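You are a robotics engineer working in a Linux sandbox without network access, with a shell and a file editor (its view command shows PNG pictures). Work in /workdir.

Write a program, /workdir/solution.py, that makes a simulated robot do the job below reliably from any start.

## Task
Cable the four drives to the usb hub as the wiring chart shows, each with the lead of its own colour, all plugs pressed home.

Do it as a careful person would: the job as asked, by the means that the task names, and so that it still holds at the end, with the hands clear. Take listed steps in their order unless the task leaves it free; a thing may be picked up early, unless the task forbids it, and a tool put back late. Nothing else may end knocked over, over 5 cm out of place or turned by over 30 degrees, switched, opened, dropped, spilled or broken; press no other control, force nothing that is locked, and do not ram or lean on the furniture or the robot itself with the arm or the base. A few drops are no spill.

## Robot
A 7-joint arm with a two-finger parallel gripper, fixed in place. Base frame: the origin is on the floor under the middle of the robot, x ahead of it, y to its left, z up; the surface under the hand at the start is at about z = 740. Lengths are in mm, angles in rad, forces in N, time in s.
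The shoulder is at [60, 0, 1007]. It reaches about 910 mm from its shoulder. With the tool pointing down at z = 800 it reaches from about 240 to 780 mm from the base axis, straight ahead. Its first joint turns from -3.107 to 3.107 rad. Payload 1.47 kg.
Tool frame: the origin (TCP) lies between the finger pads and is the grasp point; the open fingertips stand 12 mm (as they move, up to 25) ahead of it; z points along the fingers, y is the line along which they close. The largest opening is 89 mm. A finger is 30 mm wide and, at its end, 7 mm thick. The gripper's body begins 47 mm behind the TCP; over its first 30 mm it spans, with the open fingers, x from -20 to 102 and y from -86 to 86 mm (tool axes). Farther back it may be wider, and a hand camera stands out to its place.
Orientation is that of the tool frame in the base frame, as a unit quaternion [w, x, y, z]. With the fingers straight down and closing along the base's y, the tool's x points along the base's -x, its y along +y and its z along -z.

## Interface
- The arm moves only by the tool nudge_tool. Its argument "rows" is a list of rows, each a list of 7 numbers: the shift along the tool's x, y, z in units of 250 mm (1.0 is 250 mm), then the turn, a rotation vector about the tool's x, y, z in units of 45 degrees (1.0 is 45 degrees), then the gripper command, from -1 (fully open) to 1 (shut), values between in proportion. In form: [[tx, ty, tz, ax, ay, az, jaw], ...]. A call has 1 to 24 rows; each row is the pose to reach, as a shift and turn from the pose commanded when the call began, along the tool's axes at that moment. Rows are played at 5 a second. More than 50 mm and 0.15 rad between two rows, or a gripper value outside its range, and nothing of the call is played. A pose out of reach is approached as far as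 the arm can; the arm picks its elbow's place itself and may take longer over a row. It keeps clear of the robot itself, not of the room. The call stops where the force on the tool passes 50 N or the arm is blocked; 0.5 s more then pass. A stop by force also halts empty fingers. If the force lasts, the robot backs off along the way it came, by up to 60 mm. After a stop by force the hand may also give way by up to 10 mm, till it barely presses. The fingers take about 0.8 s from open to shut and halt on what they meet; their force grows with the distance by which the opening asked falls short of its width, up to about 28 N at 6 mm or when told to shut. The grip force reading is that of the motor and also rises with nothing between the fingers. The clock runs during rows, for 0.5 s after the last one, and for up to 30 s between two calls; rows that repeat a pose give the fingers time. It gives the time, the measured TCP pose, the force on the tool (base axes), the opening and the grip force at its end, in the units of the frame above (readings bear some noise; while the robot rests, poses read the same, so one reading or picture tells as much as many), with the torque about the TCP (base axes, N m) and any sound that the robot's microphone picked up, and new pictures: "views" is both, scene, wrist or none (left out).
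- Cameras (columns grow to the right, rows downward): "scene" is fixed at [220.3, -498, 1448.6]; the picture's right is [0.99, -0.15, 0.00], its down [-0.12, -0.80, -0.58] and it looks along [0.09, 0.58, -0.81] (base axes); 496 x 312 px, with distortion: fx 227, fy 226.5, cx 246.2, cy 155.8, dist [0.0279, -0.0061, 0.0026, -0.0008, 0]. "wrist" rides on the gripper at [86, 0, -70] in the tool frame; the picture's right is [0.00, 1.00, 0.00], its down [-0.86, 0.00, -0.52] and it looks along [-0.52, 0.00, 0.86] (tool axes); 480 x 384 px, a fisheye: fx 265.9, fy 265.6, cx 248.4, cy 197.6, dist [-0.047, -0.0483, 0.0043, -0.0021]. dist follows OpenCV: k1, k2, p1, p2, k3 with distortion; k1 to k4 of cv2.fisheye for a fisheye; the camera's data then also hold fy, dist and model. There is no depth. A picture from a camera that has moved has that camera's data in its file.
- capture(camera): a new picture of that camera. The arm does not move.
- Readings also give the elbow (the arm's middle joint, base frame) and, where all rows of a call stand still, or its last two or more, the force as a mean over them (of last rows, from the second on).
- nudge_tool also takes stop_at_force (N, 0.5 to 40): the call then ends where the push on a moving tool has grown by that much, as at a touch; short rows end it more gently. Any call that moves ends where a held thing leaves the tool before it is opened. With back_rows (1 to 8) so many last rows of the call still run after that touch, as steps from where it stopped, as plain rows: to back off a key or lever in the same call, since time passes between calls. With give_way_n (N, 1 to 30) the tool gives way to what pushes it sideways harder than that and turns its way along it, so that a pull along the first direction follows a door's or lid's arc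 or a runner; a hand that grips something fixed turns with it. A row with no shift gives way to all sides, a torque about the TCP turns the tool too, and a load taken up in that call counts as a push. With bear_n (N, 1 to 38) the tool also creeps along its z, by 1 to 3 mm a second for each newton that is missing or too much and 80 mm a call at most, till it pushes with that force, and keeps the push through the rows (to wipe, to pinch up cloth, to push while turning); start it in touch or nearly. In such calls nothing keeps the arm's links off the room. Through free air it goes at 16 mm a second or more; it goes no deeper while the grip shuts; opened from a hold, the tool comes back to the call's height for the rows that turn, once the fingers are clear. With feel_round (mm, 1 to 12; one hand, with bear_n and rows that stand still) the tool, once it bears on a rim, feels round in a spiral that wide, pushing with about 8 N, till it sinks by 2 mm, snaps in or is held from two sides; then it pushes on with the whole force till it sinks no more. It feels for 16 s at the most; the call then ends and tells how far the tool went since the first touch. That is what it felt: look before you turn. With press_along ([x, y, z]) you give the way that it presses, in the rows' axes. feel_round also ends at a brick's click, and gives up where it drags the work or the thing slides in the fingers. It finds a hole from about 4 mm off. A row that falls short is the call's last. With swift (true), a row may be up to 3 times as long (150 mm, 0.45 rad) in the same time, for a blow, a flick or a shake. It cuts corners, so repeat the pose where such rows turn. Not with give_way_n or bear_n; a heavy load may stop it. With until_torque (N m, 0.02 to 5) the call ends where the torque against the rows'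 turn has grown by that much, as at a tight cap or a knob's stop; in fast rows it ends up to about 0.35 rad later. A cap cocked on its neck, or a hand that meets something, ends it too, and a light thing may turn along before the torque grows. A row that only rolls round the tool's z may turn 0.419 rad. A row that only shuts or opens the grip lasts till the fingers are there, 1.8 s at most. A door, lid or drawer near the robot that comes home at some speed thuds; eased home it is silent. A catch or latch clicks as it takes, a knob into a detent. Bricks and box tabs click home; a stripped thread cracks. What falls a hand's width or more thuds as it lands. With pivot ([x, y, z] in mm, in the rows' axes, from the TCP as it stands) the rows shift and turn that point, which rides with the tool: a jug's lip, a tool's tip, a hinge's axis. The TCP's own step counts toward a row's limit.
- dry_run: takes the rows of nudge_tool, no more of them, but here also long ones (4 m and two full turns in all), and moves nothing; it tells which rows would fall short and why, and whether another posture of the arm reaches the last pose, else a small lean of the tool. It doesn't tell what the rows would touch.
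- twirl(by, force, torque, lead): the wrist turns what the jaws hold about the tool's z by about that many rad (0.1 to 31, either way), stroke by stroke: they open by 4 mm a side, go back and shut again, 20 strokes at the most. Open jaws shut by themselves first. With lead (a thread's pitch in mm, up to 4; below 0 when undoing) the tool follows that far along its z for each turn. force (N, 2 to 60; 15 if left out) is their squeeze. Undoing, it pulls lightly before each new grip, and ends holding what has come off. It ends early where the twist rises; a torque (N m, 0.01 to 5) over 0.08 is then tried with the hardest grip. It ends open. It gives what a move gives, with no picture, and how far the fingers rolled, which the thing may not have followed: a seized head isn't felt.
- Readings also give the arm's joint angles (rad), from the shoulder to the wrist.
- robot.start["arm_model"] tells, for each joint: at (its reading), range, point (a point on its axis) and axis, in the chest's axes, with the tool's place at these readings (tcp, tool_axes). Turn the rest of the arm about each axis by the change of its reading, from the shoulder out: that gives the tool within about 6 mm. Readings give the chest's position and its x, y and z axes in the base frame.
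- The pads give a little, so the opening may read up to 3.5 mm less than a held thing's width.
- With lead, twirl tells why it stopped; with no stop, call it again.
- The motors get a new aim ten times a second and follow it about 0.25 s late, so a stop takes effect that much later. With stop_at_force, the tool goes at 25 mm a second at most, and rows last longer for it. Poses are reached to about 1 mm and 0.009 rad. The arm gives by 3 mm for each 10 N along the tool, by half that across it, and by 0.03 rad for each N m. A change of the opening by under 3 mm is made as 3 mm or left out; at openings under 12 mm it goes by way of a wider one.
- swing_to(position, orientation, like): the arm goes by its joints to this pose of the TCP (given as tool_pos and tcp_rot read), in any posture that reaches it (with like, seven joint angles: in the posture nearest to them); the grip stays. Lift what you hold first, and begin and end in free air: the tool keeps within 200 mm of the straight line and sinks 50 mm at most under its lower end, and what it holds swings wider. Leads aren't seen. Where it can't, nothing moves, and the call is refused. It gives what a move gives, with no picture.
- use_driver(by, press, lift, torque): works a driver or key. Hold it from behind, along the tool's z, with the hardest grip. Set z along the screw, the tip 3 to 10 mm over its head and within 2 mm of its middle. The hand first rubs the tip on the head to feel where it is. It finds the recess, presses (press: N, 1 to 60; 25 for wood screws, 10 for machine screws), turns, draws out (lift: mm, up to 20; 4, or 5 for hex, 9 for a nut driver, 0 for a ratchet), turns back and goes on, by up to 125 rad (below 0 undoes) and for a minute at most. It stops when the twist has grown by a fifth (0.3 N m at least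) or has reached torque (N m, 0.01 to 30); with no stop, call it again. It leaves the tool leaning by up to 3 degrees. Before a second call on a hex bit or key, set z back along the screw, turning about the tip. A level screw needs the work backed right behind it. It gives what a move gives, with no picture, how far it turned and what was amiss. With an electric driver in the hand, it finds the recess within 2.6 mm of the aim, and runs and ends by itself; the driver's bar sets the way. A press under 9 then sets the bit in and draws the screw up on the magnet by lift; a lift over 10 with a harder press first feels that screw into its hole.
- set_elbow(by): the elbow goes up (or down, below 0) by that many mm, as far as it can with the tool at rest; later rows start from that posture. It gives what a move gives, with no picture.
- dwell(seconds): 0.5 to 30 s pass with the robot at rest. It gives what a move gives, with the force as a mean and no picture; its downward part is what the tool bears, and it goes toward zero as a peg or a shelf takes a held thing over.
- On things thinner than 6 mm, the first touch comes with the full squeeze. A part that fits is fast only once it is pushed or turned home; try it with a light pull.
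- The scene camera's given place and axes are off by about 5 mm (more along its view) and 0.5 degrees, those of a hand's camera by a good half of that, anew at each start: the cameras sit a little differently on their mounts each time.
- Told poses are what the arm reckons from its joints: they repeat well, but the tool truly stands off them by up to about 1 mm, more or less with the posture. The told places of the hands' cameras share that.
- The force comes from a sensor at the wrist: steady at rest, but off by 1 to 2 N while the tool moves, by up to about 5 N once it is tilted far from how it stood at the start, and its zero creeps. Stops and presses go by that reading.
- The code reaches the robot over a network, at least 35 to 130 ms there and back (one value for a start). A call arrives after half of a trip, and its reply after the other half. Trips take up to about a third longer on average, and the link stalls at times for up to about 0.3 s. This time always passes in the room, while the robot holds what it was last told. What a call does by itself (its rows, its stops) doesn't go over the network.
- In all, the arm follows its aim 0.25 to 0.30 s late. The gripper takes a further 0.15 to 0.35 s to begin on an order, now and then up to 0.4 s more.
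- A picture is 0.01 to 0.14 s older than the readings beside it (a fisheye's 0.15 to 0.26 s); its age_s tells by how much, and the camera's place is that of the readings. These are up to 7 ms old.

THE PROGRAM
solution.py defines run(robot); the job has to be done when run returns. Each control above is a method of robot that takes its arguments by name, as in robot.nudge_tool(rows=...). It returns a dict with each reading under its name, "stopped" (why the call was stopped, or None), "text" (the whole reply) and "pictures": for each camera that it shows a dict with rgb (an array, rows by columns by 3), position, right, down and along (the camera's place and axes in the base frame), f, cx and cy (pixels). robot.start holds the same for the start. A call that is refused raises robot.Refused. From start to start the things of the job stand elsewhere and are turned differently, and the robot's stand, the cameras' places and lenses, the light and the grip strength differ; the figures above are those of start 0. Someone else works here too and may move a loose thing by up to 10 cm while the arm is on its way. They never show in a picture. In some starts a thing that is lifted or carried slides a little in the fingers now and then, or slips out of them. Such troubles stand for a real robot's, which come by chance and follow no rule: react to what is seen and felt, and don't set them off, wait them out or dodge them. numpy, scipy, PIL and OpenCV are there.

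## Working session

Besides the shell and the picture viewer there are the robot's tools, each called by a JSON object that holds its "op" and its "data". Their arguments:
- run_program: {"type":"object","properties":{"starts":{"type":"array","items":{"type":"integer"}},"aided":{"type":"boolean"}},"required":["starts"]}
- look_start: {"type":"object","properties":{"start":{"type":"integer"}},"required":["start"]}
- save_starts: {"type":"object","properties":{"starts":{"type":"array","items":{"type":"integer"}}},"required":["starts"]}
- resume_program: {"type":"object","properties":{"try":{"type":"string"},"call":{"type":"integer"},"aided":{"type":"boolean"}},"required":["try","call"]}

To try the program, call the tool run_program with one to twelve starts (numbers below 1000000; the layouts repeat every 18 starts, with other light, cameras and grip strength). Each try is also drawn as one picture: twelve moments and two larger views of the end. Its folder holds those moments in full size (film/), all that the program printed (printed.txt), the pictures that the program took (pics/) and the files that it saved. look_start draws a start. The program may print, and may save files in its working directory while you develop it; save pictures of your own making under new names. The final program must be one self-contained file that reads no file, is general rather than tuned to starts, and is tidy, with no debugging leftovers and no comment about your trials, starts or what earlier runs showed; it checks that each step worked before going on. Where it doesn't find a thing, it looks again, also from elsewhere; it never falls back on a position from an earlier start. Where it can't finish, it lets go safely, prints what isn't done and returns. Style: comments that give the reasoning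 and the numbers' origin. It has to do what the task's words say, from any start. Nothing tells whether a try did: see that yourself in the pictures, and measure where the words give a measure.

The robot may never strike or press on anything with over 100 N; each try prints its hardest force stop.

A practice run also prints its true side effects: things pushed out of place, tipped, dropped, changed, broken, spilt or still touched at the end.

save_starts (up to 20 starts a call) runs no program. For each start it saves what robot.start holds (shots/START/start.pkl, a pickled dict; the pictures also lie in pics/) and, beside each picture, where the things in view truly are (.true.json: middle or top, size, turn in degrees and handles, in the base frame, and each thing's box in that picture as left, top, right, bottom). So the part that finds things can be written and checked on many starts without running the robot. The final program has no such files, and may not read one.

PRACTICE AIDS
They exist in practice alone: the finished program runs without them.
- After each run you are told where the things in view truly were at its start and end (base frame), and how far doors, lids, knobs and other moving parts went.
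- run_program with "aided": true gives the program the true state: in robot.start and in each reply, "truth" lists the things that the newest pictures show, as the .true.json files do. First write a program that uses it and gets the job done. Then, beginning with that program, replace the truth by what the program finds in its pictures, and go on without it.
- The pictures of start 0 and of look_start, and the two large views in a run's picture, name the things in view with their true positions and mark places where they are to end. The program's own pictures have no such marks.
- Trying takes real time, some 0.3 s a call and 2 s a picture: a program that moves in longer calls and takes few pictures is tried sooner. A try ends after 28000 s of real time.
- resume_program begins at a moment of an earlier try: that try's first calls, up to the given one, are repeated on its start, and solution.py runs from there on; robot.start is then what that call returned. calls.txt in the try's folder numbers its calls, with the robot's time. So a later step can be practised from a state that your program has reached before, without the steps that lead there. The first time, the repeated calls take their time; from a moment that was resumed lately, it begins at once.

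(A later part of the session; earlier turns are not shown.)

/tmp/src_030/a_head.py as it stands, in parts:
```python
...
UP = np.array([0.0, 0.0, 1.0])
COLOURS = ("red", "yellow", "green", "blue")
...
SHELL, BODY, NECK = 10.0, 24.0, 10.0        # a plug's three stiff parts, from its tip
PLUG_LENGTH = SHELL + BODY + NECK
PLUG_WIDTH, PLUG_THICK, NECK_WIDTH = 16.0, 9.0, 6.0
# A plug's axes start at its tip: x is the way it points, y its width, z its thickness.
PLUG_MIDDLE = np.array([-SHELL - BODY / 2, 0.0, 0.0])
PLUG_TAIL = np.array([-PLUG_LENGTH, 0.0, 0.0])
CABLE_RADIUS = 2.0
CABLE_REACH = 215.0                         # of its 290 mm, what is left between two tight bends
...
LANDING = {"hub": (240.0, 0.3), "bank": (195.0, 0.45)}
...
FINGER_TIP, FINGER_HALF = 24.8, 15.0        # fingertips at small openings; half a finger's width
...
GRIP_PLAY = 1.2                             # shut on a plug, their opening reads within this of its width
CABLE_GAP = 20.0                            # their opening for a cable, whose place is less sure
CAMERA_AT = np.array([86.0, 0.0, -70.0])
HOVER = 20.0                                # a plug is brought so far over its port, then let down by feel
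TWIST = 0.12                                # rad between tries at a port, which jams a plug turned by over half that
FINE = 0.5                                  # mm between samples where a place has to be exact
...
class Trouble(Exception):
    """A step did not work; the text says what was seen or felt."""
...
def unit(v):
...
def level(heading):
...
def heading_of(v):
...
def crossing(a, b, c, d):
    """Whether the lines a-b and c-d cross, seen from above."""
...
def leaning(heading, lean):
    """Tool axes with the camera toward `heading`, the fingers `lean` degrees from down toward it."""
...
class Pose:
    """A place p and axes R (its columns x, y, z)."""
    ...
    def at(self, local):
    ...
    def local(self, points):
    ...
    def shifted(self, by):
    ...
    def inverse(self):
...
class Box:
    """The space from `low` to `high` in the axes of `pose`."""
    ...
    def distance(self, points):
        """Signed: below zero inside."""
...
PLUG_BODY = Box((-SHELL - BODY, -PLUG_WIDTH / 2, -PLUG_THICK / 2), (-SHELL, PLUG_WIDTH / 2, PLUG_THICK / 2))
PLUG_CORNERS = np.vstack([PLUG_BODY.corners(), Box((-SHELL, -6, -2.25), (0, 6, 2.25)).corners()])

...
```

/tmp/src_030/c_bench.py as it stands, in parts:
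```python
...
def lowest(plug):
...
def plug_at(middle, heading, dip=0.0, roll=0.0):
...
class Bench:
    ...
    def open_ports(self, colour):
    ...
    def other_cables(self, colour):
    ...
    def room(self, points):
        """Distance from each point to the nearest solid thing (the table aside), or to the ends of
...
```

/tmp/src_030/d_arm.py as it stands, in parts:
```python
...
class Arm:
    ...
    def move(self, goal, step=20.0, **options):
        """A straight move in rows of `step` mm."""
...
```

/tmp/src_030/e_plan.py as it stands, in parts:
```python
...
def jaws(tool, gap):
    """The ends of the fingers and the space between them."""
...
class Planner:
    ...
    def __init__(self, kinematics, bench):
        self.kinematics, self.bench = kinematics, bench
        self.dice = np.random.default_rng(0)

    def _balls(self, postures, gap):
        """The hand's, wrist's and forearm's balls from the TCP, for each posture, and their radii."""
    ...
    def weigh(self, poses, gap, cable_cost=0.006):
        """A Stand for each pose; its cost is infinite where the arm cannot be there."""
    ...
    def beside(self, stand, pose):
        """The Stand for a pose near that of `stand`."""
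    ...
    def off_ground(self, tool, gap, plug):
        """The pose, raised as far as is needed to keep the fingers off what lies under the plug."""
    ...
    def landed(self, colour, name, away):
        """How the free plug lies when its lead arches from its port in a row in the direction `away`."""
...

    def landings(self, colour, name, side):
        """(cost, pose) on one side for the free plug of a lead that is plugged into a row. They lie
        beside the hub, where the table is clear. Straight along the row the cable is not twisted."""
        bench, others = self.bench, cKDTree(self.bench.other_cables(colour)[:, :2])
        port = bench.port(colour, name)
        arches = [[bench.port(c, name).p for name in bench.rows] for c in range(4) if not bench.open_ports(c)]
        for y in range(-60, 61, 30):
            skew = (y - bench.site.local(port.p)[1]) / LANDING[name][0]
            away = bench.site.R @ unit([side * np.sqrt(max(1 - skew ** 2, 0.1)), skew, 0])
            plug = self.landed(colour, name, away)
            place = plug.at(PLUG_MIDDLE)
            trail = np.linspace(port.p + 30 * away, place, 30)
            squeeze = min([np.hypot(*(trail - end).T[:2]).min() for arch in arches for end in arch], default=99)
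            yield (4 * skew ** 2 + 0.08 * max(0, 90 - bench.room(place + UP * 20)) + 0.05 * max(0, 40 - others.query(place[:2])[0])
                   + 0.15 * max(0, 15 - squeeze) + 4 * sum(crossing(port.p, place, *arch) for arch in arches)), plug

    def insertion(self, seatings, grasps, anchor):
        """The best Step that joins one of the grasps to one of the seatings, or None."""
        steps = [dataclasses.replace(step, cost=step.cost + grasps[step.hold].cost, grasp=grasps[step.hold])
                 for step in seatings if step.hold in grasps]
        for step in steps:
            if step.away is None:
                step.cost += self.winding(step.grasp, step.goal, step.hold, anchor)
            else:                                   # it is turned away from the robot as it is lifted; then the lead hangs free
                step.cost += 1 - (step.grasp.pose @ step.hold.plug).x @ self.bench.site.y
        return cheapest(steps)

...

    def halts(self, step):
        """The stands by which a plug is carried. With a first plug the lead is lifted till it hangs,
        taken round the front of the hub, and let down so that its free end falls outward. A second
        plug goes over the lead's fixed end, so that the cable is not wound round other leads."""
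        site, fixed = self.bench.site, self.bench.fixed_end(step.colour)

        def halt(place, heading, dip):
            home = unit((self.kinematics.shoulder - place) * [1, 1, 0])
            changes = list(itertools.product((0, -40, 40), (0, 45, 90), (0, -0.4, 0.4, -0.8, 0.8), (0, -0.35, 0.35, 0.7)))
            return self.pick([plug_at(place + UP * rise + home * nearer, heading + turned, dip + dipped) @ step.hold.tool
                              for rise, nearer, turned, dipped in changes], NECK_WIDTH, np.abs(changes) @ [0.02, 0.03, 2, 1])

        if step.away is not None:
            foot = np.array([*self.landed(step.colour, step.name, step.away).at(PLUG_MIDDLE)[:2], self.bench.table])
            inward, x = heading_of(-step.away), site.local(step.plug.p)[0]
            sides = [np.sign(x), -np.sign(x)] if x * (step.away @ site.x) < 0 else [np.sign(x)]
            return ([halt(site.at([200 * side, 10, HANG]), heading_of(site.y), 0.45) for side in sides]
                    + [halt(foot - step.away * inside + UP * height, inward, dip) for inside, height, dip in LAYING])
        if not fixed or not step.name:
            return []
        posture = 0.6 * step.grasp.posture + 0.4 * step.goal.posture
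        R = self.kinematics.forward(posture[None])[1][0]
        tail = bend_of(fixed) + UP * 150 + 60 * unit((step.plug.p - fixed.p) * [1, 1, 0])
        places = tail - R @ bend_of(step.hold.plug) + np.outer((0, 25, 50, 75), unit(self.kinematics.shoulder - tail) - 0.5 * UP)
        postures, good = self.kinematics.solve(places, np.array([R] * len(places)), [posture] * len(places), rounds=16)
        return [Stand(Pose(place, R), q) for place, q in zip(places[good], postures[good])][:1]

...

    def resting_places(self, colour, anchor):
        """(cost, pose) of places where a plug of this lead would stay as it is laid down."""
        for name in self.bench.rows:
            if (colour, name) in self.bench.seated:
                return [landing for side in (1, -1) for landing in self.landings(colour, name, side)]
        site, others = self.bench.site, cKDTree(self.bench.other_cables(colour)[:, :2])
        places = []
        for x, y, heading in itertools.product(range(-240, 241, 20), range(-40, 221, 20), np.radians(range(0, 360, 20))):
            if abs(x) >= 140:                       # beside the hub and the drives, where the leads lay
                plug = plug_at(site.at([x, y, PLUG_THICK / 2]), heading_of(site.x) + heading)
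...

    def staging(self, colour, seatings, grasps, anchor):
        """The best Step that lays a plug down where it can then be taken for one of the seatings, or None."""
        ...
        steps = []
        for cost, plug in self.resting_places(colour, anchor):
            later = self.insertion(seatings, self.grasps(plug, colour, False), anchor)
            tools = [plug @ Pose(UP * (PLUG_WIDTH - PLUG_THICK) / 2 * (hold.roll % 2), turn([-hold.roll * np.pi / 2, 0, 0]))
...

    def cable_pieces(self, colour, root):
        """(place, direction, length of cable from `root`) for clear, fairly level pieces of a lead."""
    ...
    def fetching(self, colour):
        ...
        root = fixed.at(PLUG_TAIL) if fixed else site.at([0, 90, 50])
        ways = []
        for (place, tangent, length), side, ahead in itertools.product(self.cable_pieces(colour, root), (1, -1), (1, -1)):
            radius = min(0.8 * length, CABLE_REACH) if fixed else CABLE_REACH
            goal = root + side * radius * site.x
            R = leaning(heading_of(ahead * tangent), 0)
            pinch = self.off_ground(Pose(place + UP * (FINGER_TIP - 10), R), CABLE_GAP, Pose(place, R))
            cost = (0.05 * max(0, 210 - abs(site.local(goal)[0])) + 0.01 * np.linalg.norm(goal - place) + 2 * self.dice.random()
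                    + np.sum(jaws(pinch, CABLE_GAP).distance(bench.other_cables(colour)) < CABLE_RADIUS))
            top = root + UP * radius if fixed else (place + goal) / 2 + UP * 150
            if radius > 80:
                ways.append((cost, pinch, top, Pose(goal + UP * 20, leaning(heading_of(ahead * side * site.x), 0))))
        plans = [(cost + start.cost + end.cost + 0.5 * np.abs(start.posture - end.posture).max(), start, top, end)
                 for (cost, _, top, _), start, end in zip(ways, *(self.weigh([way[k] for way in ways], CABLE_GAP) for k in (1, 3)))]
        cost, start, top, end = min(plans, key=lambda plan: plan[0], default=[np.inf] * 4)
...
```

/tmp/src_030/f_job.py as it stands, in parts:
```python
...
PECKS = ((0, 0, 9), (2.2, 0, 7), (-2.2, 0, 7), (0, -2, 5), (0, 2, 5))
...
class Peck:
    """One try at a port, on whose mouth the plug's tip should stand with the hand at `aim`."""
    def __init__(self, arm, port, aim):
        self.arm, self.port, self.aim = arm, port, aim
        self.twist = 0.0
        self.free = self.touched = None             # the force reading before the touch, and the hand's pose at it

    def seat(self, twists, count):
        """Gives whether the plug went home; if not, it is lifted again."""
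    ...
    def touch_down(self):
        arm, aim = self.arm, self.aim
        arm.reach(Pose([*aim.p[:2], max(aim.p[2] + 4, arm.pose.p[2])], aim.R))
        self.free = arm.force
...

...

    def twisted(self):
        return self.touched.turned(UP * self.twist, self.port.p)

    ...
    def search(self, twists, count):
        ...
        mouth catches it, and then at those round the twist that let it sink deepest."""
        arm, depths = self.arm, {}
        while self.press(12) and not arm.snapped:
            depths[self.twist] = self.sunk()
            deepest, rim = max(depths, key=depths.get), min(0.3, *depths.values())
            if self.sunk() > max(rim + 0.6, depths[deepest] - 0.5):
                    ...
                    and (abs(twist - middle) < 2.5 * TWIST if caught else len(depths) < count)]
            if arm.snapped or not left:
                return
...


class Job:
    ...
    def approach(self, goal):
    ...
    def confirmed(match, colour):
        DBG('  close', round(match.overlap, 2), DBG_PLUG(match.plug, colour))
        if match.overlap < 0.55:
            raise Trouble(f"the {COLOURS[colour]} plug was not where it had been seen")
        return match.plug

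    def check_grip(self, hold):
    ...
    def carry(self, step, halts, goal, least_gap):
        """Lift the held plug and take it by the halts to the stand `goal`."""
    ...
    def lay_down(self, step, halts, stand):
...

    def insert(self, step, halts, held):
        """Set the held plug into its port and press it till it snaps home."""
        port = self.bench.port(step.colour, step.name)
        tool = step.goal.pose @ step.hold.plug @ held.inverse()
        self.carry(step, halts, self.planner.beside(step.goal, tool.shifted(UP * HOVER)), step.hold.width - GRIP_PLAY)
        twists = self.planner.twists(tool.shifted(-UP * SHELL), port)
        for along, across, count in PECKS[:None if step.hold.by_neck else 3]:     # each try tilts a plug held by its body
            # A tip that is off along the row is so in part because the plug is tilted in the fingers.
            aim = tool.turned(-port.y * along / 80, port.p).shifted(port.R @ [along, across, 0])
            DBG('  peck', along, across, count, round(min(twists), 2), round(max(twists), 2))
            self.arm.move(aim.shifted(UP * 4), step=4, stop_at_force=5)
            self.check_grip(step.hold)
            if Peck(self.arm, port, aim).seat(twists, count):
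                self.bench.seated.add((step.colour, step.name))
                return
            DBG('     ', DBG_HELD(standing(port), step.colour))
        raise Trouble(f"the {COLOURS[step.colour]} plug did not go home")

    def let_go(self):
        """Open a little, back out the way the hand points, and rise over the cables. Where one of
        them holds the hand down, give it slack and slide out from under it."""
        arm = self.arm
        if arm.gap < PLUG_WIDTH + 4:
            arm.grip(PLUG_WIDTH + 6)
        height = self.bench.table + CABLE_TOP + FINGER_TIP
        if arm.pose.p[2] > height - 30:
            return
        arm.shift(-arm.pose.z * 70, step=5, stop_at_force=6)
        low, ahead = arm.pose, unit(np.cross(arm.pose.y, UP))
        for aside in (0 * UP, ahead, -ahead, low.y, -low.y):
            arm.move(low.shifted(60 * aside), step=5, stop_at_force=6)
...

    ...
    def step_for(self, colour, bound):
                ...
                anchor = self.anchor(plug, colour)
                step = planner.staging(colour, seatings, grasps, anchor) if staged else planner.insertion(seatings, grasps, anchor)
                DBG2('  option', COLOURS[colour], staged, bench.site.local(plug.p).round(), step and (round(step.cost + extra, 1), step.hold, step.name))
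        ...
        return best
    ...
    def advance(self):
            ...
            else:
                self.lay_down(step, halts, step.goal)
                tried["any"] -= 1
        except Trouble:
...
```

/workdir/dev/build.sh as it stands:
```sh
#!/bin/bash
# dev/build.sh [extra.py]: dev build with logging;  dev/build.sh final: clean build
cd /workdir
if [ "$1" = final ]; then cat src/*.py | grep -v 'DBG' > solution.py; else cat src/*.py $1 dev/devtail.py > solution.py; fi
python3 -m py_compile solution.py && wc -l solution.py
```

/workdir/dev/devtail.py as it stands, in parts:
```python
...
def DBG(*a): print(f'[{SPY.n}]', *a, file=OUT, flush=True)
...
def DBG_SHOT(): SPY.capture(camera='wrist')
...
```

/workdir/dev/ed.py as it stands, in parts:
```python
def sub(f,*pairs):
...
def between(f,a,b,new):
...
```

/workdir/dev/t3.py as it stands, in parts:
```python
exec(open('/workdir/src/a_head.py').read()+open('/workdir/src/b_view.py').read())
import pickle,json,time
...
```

```bash
cd /workdir; export OMP_NUM_THREADS=1; python3 - <<'EOF'
import sys; sys.path.insert(0,'dev')
from ed import *
sub('f_job.py','''        if match.overlap < 0.55:
            raise Trouble(f"the {COLOURS[colour]} plug was not where''','''        if match.overlap < 0.42:                    # a bare cable scores under 0.3, a plug seen end-on about 0.5
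            raise Trouble(f"the {COLOURS[colour]} plug was not where''')
between('f_job.py','    def insert(self','    def let_go','''    def insert(self, step, halts, held):
        """Set the held plug into its port and press it till it snaps home."""
        arm, port = self.arm, self.bench.port(step.colour, step.name)
        tool = step.goal.pose @ step.hold.plug @ held.inverse()
        entry, *spares = self.planner.entries(step.colour, tool, port)
        self.carry(step, halts, self.planner.beside(step.goal, tool.shifted(entry)), step.hold.width - GRIP_PLAY)
        self.approach(tool.shifted([*entry[:2], SKIM]))
        twists = self.planner.twists(tool.shifted(-UP * SHELL), port)
        pecks = list(PECKS[:None if step.hold.by_neck else 3])      # each try tilts a plug that is held by its body
        while pecks:
            along, across, count = pecks[0]
            # A tip that is off along the row is so in part because the plug is tilted in the fingers.
            peck = Peck(arm, port, tool.turned(-port.y * along / 80, port.p).shifted(port.R @ [along, across, 0]))
            DBG('  peck', along, across, count, round(min(twists), 2), round(max(twists), 2))
            arm.move(peck.aim.shifted(UP * SKIM), step=4, stop_at_force=5)
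            self.check_grip(step.hold)
            if peck.seat(twists, count):
                self.bench.seated.add((step.colour, step.name))
                return
            DBG_SHOT()
            if peck.blocked() and spares:           # let the cable spring up, and come down elsewhere
                entry = spares.pop(0)
                DBG('  BLOCKED', entry @ port.R)
                for shift in (UP * entry[2], entry, [*entry[:2], SKIM]):
                    self.approach(tool.shifted(shift))
            else:
                pecks.pop(0)
        raise Trouble(f"the {COLOURS[step.colour]} plug did not go home")

''')
sub('f_job.py','''        self.twist = 0.0
        self.free''','''        self.twist = 0.0
        self.depths = {}                            # for each twist, how far a light push sank the tip
        self.free''',
'max(aim.p[2] + 4, arm.pose.p[2])','max(aim.p[2] + SKIM, arm.pose.p[2])',
'''    def twisted(self):''','''    def blocked(self):
        """Whether the tip stays so high that a cable must lie under it."""
        return len(self.depths) > 2 and max(self.depths.values()) < -1.2

    def twisted(self):''',
'arm, depths = self.arm, {}','arm, depths = self.arm, self.depths',
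'min(0.3, *depths.values())','np.clip(min(depths.values()), -0.8, 0.3)',
'if arm.snapped or not left:','if arm.snapped or not left or self.blocked():',
'planner.staging(colour, seatings, grasps, anchor)','planner.staging(colour, plug, seatings, grasps, anchor)')
sub('a_head.py','''HOVER = 20.0                                # a plug is brought so far over its port, then let down by feel
''','''HOVER = 20.0                                # a plug is carried to so far over a port that is clear
SKIM = 3.0                                  # its tip goes sideways at this height, too low for a cable to get under it
''')
between('e_plan.py','    def landings(self','    def insertion','''    def landings(self, colour, name, side):
        """(cost, pose) on one side for the free plug of a lead that is plugged into a row. They lie
        beside the hub, where the table is clear."""
        site = self.bench.site
        skews = (np.arange(-60, 61, 30) - site.local(self.bench.port(colour, name).p)[1]) / LANDING[name][0]
        return self.rated(colour, name, [self.landed(colour, name, site.R @ unit([side * np.sqrt(max(1 - skew ** 2, 0.1)), skew, 0]))
                                         for skew in skews])

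    def rated(self, colour, name, plugs):
        """(cost, pose) for poses of that free plug. Straight along the row the cable is not twisted,
        and it should pass clear of the finished leads."""
        bench, others = self.bench, cKDTree(self.bench.other_cables(colour)[:, :2])
        port = bench.port(colour, name)
        arches = [[bench.port(c, name).p for name in bench.rows] for c in range(4) if not bench.open_ports(c)]
        for plug in plugs:
            place = plug.at(PLUG_MIDDLE)
            away = level(heading_of(place - port.p))
            trail = np.linspace(port.p + 30 * away, place, 30)
            squeeze = min([np.hypot(*(trail - end).T[:2]).min() for arch in arches for end in arch], default=99)
            yield (4 * (away @ bench.site.y) ** 2 + 0.08 * max(0, 90 - bench.room(place + UP * 20))
                   + 0.05 * max(0, 40 - others.query(place[:2])[0]) + 0.15 * max(0, 15 - squeeze)
                   + 4 * sum(crossing(port.p, place, *arch) for arch in arches)), plug

''')
sub('e_plan.py','''    def halts(self, step):''','''    def entries(self, colour, tool, port):
        """Shifts of the hand from `tool`, at which the tip is on the port, to places from which to go
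        straight down; the best first. The tip would trap a cable that passes over the port, so it
        then goes down beside that cable and pushes it away sideways."""
        cables = port.local(self.bench.other_cables(colour))
        cables = cables[cables[:, 2] > -CABLE_RADIUS]

        def gaps(x, y):                             # from the shell to each point of cable, seen from above
            return np.linalg.norm(np.maximum(np.abs(cables[:, :2] - [x, y]) - SHELL_HALF, 0), axis=1)

        def entry(x, y):
            clear = np.sort(np.r_[gaps(x, y), [np.inf] * 3])[2]      # two points may be specks
            height = max(cables[np.minimum(gaps(0, 0), gaps(x, y)) < 15, 2] + 10, default=0) if clear < 15 or y else 0
            shift = port.R @ [x, y, np.clip(height, 2 * HOVER if y else HOVER, 90)]
            stand, = self.weigh([tool.shifted([*shift[:2], SKIM])], NECK_WIDTH)
            return stand.cost + max(0, (13 if y else 9) - clear) + 0.15 * np.hypot(x, y), shift.tolist()

        found = [entry(0, 0)] + [min(entry(x, side * y) for x in (0, -8, 8) for y in (14, 21, 28)) for side in (1, -1)]
        DBG('  entries', [(round(cost, 1), (shift @ port.R).round().tolist()) for cost, shift in sorted(found)])
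        return [np.array(shift) for cost, shift in sorted(found) if np.isfinite(cost)] or [UP * HOVER]

    def halts(self, step):''',
'''        if not fixed or not step.name:
            return []
''','''        if not fixed or not step.name and (step.plug.p - fixed.p)[:2] @ (step.goal.pose.p - fixed.p)[:2] > 0:
            return []
''','''    def resting_places(self, colour, anchor):
        """(cost, pose) of places where a plug of this lead would stay as it is laid down."""
        for name in self.bench.rows:
            if (colour, name) in self.bench.seated:
                return [landing for side in (1, -1) for landing in self.landings(colour, name, side)]
        site, others = self.bench.site, cKDTree(self.bench.other_cables(colour)[:, :2])
''','''    def resting_places(self, colour, now, anchor):
        """(cost, pose) of places where a plug, which is `now` elsewhere, would stay as it is laid down."""
        site, others = self.bench.site, cKDTree(self.bench.other_cables(colour)[:, :2])
        for name in self.bench.rows:
            if (colour, name) in self.bench.seated:
                # The cable keeps a bow that it has been given, so it is surest to swing it round as it is.
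                swung = [plug_at(now.at(PLUG_MIDDLE), heading_of(now.x), np.arcsin(-now.x[2])).turned(UP * angle, anchor)
                         for angle in np.radians(range(20, 360, 20)) if lowest(now) < self.bench.table + 3]
                swung = [plug.shifted(UP * (self.bench.table - lowest(plug))) for plug in swung if -70 < site.local(plug.p)[1] < 150]
                return [*self.rated(colour, name, swung),
                        *((cost + 2, plug) for side in (1, -1) for cost, plug in self.landings(colour, name, side))]
''','''    def staging(self, colour, seatings, grasps, anchor):''','''    def staging(self, colour, now, seatings, grasps, anchor):''',
'''        for cost, plug in self.resting_places(colour, anchor):
''','''        for cost, plug in self.resting_places(colour, now, anchor):
            cost += 3 * sum(c == colour and np.linalg.norm(place - plug.p) < 45 for c, place in self.laid)
''','''        self.dice = np.random.default_rng(0)
''','''        self.dice = np.random.default_rng(0)
        self.laid = []                              # (colour, place) where plugs have been laid down before
''')
between('e_plan.py','        ways = []\n','        plans = ','''        ways = []
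        for (place, tangent, length), turned, ahead in itertools.product(
                self.cable_pieces(colour, root), np.radians([0, 30, -30, 180, 150, -150]), (1, -1)):
            radius, out = min(0.8 * length, CABLE_REACH) if fixed else CABLE_REACH, site.R @ level(turned)
            goal = root + radius * out
            R = leaning(heading_of(ahead * tangent), 0)
            pinch = self.off_ground(Pose(place + UP * (FINGER_TIP - 10), R), CABLE_GAP, Pose(place, R))
            cost = (0.05 * max(0, 210 - abs(site.local(goal)[0])) + 0.01 * np.linalg.norm(goal - place) + 2 * self.dice.random()
                    + np.sum(jaws(pinch, CABLE_GAP).distance(bench.other_cables(colour)) < CABLE_RADIUS))
            top = root + UP * radius if fixed else (place + goal) / 2 + UP * 150
            if radius > 80 and -30 < site.local(goal)[1] < 130:
                ways.append((cost, pinch, top, Pose(goal + UP * 20, leaning(heading_of(ahead * out), 0))))
''')
sub('f_job.py','''                self.lay_down(step, halts, step.goal)
''','''                self.planner.laid.append((colour, (step.goal.pose @ step.hold.plug).p))
                self.lay_down(step, halts, step.goal)
''')
sub('a_head.py','''PLUG_WIDTH, PLUG_THICK, NECK_WIDTH = 16.0, 9.0, 6.0
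''','''PLUG_WIDTH, PLUG_THICK, NECK_WIDTH = 16.0, 9.0, 6.0
SHELL_HALF = np.array([2.25, 6.0])          # half the shell's thickness and width
''','Box((-SHELL, -6, -2.25), (0, 6, 2.25))','Box((-SHELL, *-SHELL_HALF[::-1]), (0, *SHELL_HALF[::-1]))')
EOF
cat >> dev/fake.py <<'EOF'
    if s.name: t=time.time(); j.planner.entries(s.colour,s.goal.pose,b.port(s.colour,s.name)); print(round(time.time()-t,1))
EOF
dev/build.sh; (timeout 500 python3 dev/fake.py 030_start22:{880,1085,1306,1346,1603,628} 2>&1 | grep -v -E "plug\?|row |first" >/tmp/fA &  timeout 500 python3 dev/fake.py 030_start20:{444,688,194} 029_start10:713 030_start25:{213,682,913} 2>&1 | grep -v -E "plug\?|row |first" > /tmp/fB; wait); cat /tmp/fA /tmp/fB
```

```text
2015 solution.py
  option green False [-191.  -60.    2.] (-14.4, N22/15a0, 'bank')
=> 030_start22:880 green bank N22/15a0 -14.4 None 0.2
    [-138.  -53.   29.] [ 0.7 -0.  -0.   2.8  0.4  0.3 -1.4] 1.4
    [  2.  -0. 263.] [ 0.  -0.3 -0.1  2.3  0.3  1.5 -0.5] 0.0
    [ 26. 109. 149.] [-0.5  0.4  0.1  2.1  1.   1.5  0.6] 0.0
  entries [(3.6, [-0.0, -21.0, 84.0]), (3.9, [-8.0, 21.0, 84.0]), (9.3, [0.0, 0.0, 84.0])]
0.2
  option green False [-170.  -44.    2.] (-15.4, N30/18a0, 'bank')
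=> 030_start22:1085 green bank N30/18a0 -15.4 None 0.2
    [-126.  -53.   44.] [ 0.6 -0.1  0.   2.8 -0.1  0.5 -0.7] 1.0
    [  3.   1. 259.] [ 0.1 -0.3 -0.1  2.2  0.2  1.5 -0.1] 0.0
    [ 23. 109. 151.] [-0.5  0.3  0.1  2.2  0.9  1.4  0.6] 0.0
  entries [(2.7, [8.0, -14.0, 40.0]), (3.6, [-8.0, 21.0, 40.0]), (4.6, [0.0, 0.0, 20.0])]
0.2
  option green False [-159.  -39.    2.] None
  option green True [-159.  -39.    2.] (-9.8, B0/4a0, None)
=> 030_start22:1306 green None B0/4a0 -9.8 None 1.0
    [-142.  -51.   29.] [ 0.7  0.1 -0.   2.6 -0.1  0.7 -0.2] 0.2
    [ 17.  31. 271.] [ 0.1 -0.3 -0.   2.2  0.1  1.4  0.4] 0.0
    [268.  44.  29.] [-0.7  0.2  0.1  2.5  0.4  0.5  1.2] 0.1
  option green False [250.  19.   4.] None
  option green True [250.  19.   4.] (-7.4, B0/4a0, None)
=> 030_start22:1346 green None B0/4a0 -7.4 None 1.0
    [238.  -4.  26.] [-0.5  0.1 -0.   2.7  0.   0.4 -0. ] 0.5
    [303.  30.  30.] [-0.8  0.3  0.1  2.2  0.2  0.8  0.5] 0.0
  option green False [151.  11.  11.] None
  option green True [151.  11.  11.] (-0.5, B-20/7a3, None)
=> 030_start22:1603 green None None -4.0 None 1.0
FETCH green 10.1 [144.4  -3.4 103.1] [147.2  33.2 102. ]
  option red False [287.   2.   4.] (-14.7, N0/4a0, 'bank')
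=> 030_start22:628 red bank N0/4a0 -14.7 None 0.1
    [236.  -3.  26.] [-0.5  0.1  0.   2.7  0.   0.4  1. ] 0.5
    [ 78.  26. 267.] [ 0.1 -0.1 -0.   2.  -0.2  1.7  0.3] 0.0
    [-93. 103. 140.] [ 1.   0.9 -0.2  1.6 -0.8  1.9 -0.6] 0.0
  entries [(3.5, [-0.0, -21.0, 82.0]), (4.4, [0.0, 21.0, 82.0]), (9.3, [0.0, 0.0, 82.0])]
0.2
  option red False [284.   6.   4.] (-16.1, N52/4a0, 'bank')
=> 030_start20:444 red bank N52/4a0 -16.1 None 0.2
    [232.   4.  28.] [ 1.3  0.4 -0.2  2.4 -1.   1.   2.7] 0.6
    [ 86.  28. 267.] [ 1.5  0.1 -0.1  1.9 -0.7  1.7  1.1] 0.0
    [-90. 118. 142.] [ 1.6  0.8 -0.1  1.3 -0.4  1.6 -0.8] 0.0
  entries [(2.5, [-8.0, -14.0, 72.0]), (4.6, [0.0, 28.0, 72.0]), (9.1, [0.0, 0.0, 72.0])]
0.2
  option green False [-191.  -62.    2.] (-16.2, N30/18a0, 'bank')
=> 030_start20:688 green bank N30/18a0 -16.2 None 0.2
    [-136.  -54.   30.] [ 1.4  0.2  0.2  2.4  0.4  0.4 -1.4] 0.1
    [  3.  -1. 262.] [ 1.  -0.2 -0.   2.1  0.5  1.3 -0.3] 0.0
    [ 29. 114. 151.] [0.6 0.4 0.2 2.1 1.1 1.2 0.8] 0.0
  entries [(2.6, [0.0, 14.0, 52.0]), (3.7, [0.0, 0.0, 52.0]), (12.3, [8.0, -28.0, 54.0])]
0.2
  option red False [135. 255.   4.] None
  option red False [115. -98.   4.] None
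  option red True [135. 255.   4.] (6.3, B0/4a0, None)
  option yellow False [-246.  255.    4.] (3.1, N52/4a0, 'bank')
  option yellow False [-214.  -97.    4.] (5.3, N45/4a0, 'bank')
  option green False [-110.  283.    4.] None
  option green False [-125.  -70.    4.] None
=> 030_start20:194 yellow bank N52/4a0 3.1 [-1.  -0.3  0. ] 4.0
    [-241.  203.   28.] [ 2.2  1.1 -0.9  1.7 -0.1 -0.1  1.2] 0.5
    [-200.   -7.  484.] [ 1.8  0.   0.   1.4 -0.4  1.5  1. ] 0.0
    [-182.   69.  417.] [1.3 0.3 0.1 1.1 0.3 1.6 1.9] 1.0
    [-187.   67.  333.] [1.4 0.3 0.  1.4 0.1 1.4 1.9] 0.4
    [-93.  96. 238.] [1.3 0.2 0.  1.7 0.1 1.2 1.7] 0.0
    [ -2. 116. 142.] [0.8 0.3 0.1 2.1 0.9 0.9 1.1] 0.0
  entries [(0.3, [0.0, 0.0, 20.0]), (2.4, [0.0, 14.0, 40.0]), (2.8, [-8.0, -14.0, 40.0])]
0.2
  option red False [191.  47.  21.] None
  option red True [191.  47.  21.] (-8.2, B-20/4a0, None)
=> 029_start10:713 red None B-20/4a0 -8.2 None 1.0
    [222.  43.  31.] [ 0.6  0.1  0.1  2.6  0.4  0.5 -1.9] 0.2
    [266.  31.  32.] [0.2 0.3 0.1 2.3 0.6 1.  0.6] 0.1
  option yellow False [-165.   71.    6.] (-7.6, N68/8a3, 'hub')
  option yellow True [-165.   71.    6.] (-8.8, B15/7b3, None)
=> 030_start25:213 yellow None B15/7b3 -8.8 None 1.4
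    [-163.   94.   35.] [ 0.5  0.3 -0.   2.3 -0.1  0.5  0.7] 0.0
    [-158.  144.   35.] [ 0.4  0.4 -0.   2.1 -0.1  0.6  1. ] 0.0
=> 030_start25:682 blue None None -4.0 None 0.0
FETCH blue 1.8 [-224.4  -13.8   31.7] [-212.6    0.   102. ]
  option green False [316.  -6.   4.] (-11.0, N52/4a0, 'bank')
=> 030_start25:913 green bank N52/4a0 -11.0 None 0.2
    [265. -18.  28.] [-0.4  0.1  0.1  2.8 -1.9  0.8  2.8] 4.8
    [124.  25. 266.] [ 0.1 -0.4  0.2  2.5 -0.9  1.4  0.9] 0.0
    [  3. 105. 142.] [ 0.4  0.2 -0.   2.2 -0.6  1.2 -0.8] 0.0
  entries [(0.2, [0.0, 0.0, 20.0]), (2.2, [-0.0, -14.0, 40.0]), (2.3, [0.0, 14.0, 40.0])]
0.2
```

```bash
cd /workdir; sed -i 's/gaps(x, y)) < 15, 2\] + 10, default=0)/gaps(x, y)) < 15, 2] + 6, default=0)/' src/e_plan.py; dev/build.sh; rm -rf runs/02[0-8]*/pics runs/02[0-8]*/film; df -h /workdir | tail -1
```

```text
2015 solution.py
/dev/vda        252G  4.2G   77G   6% /
```

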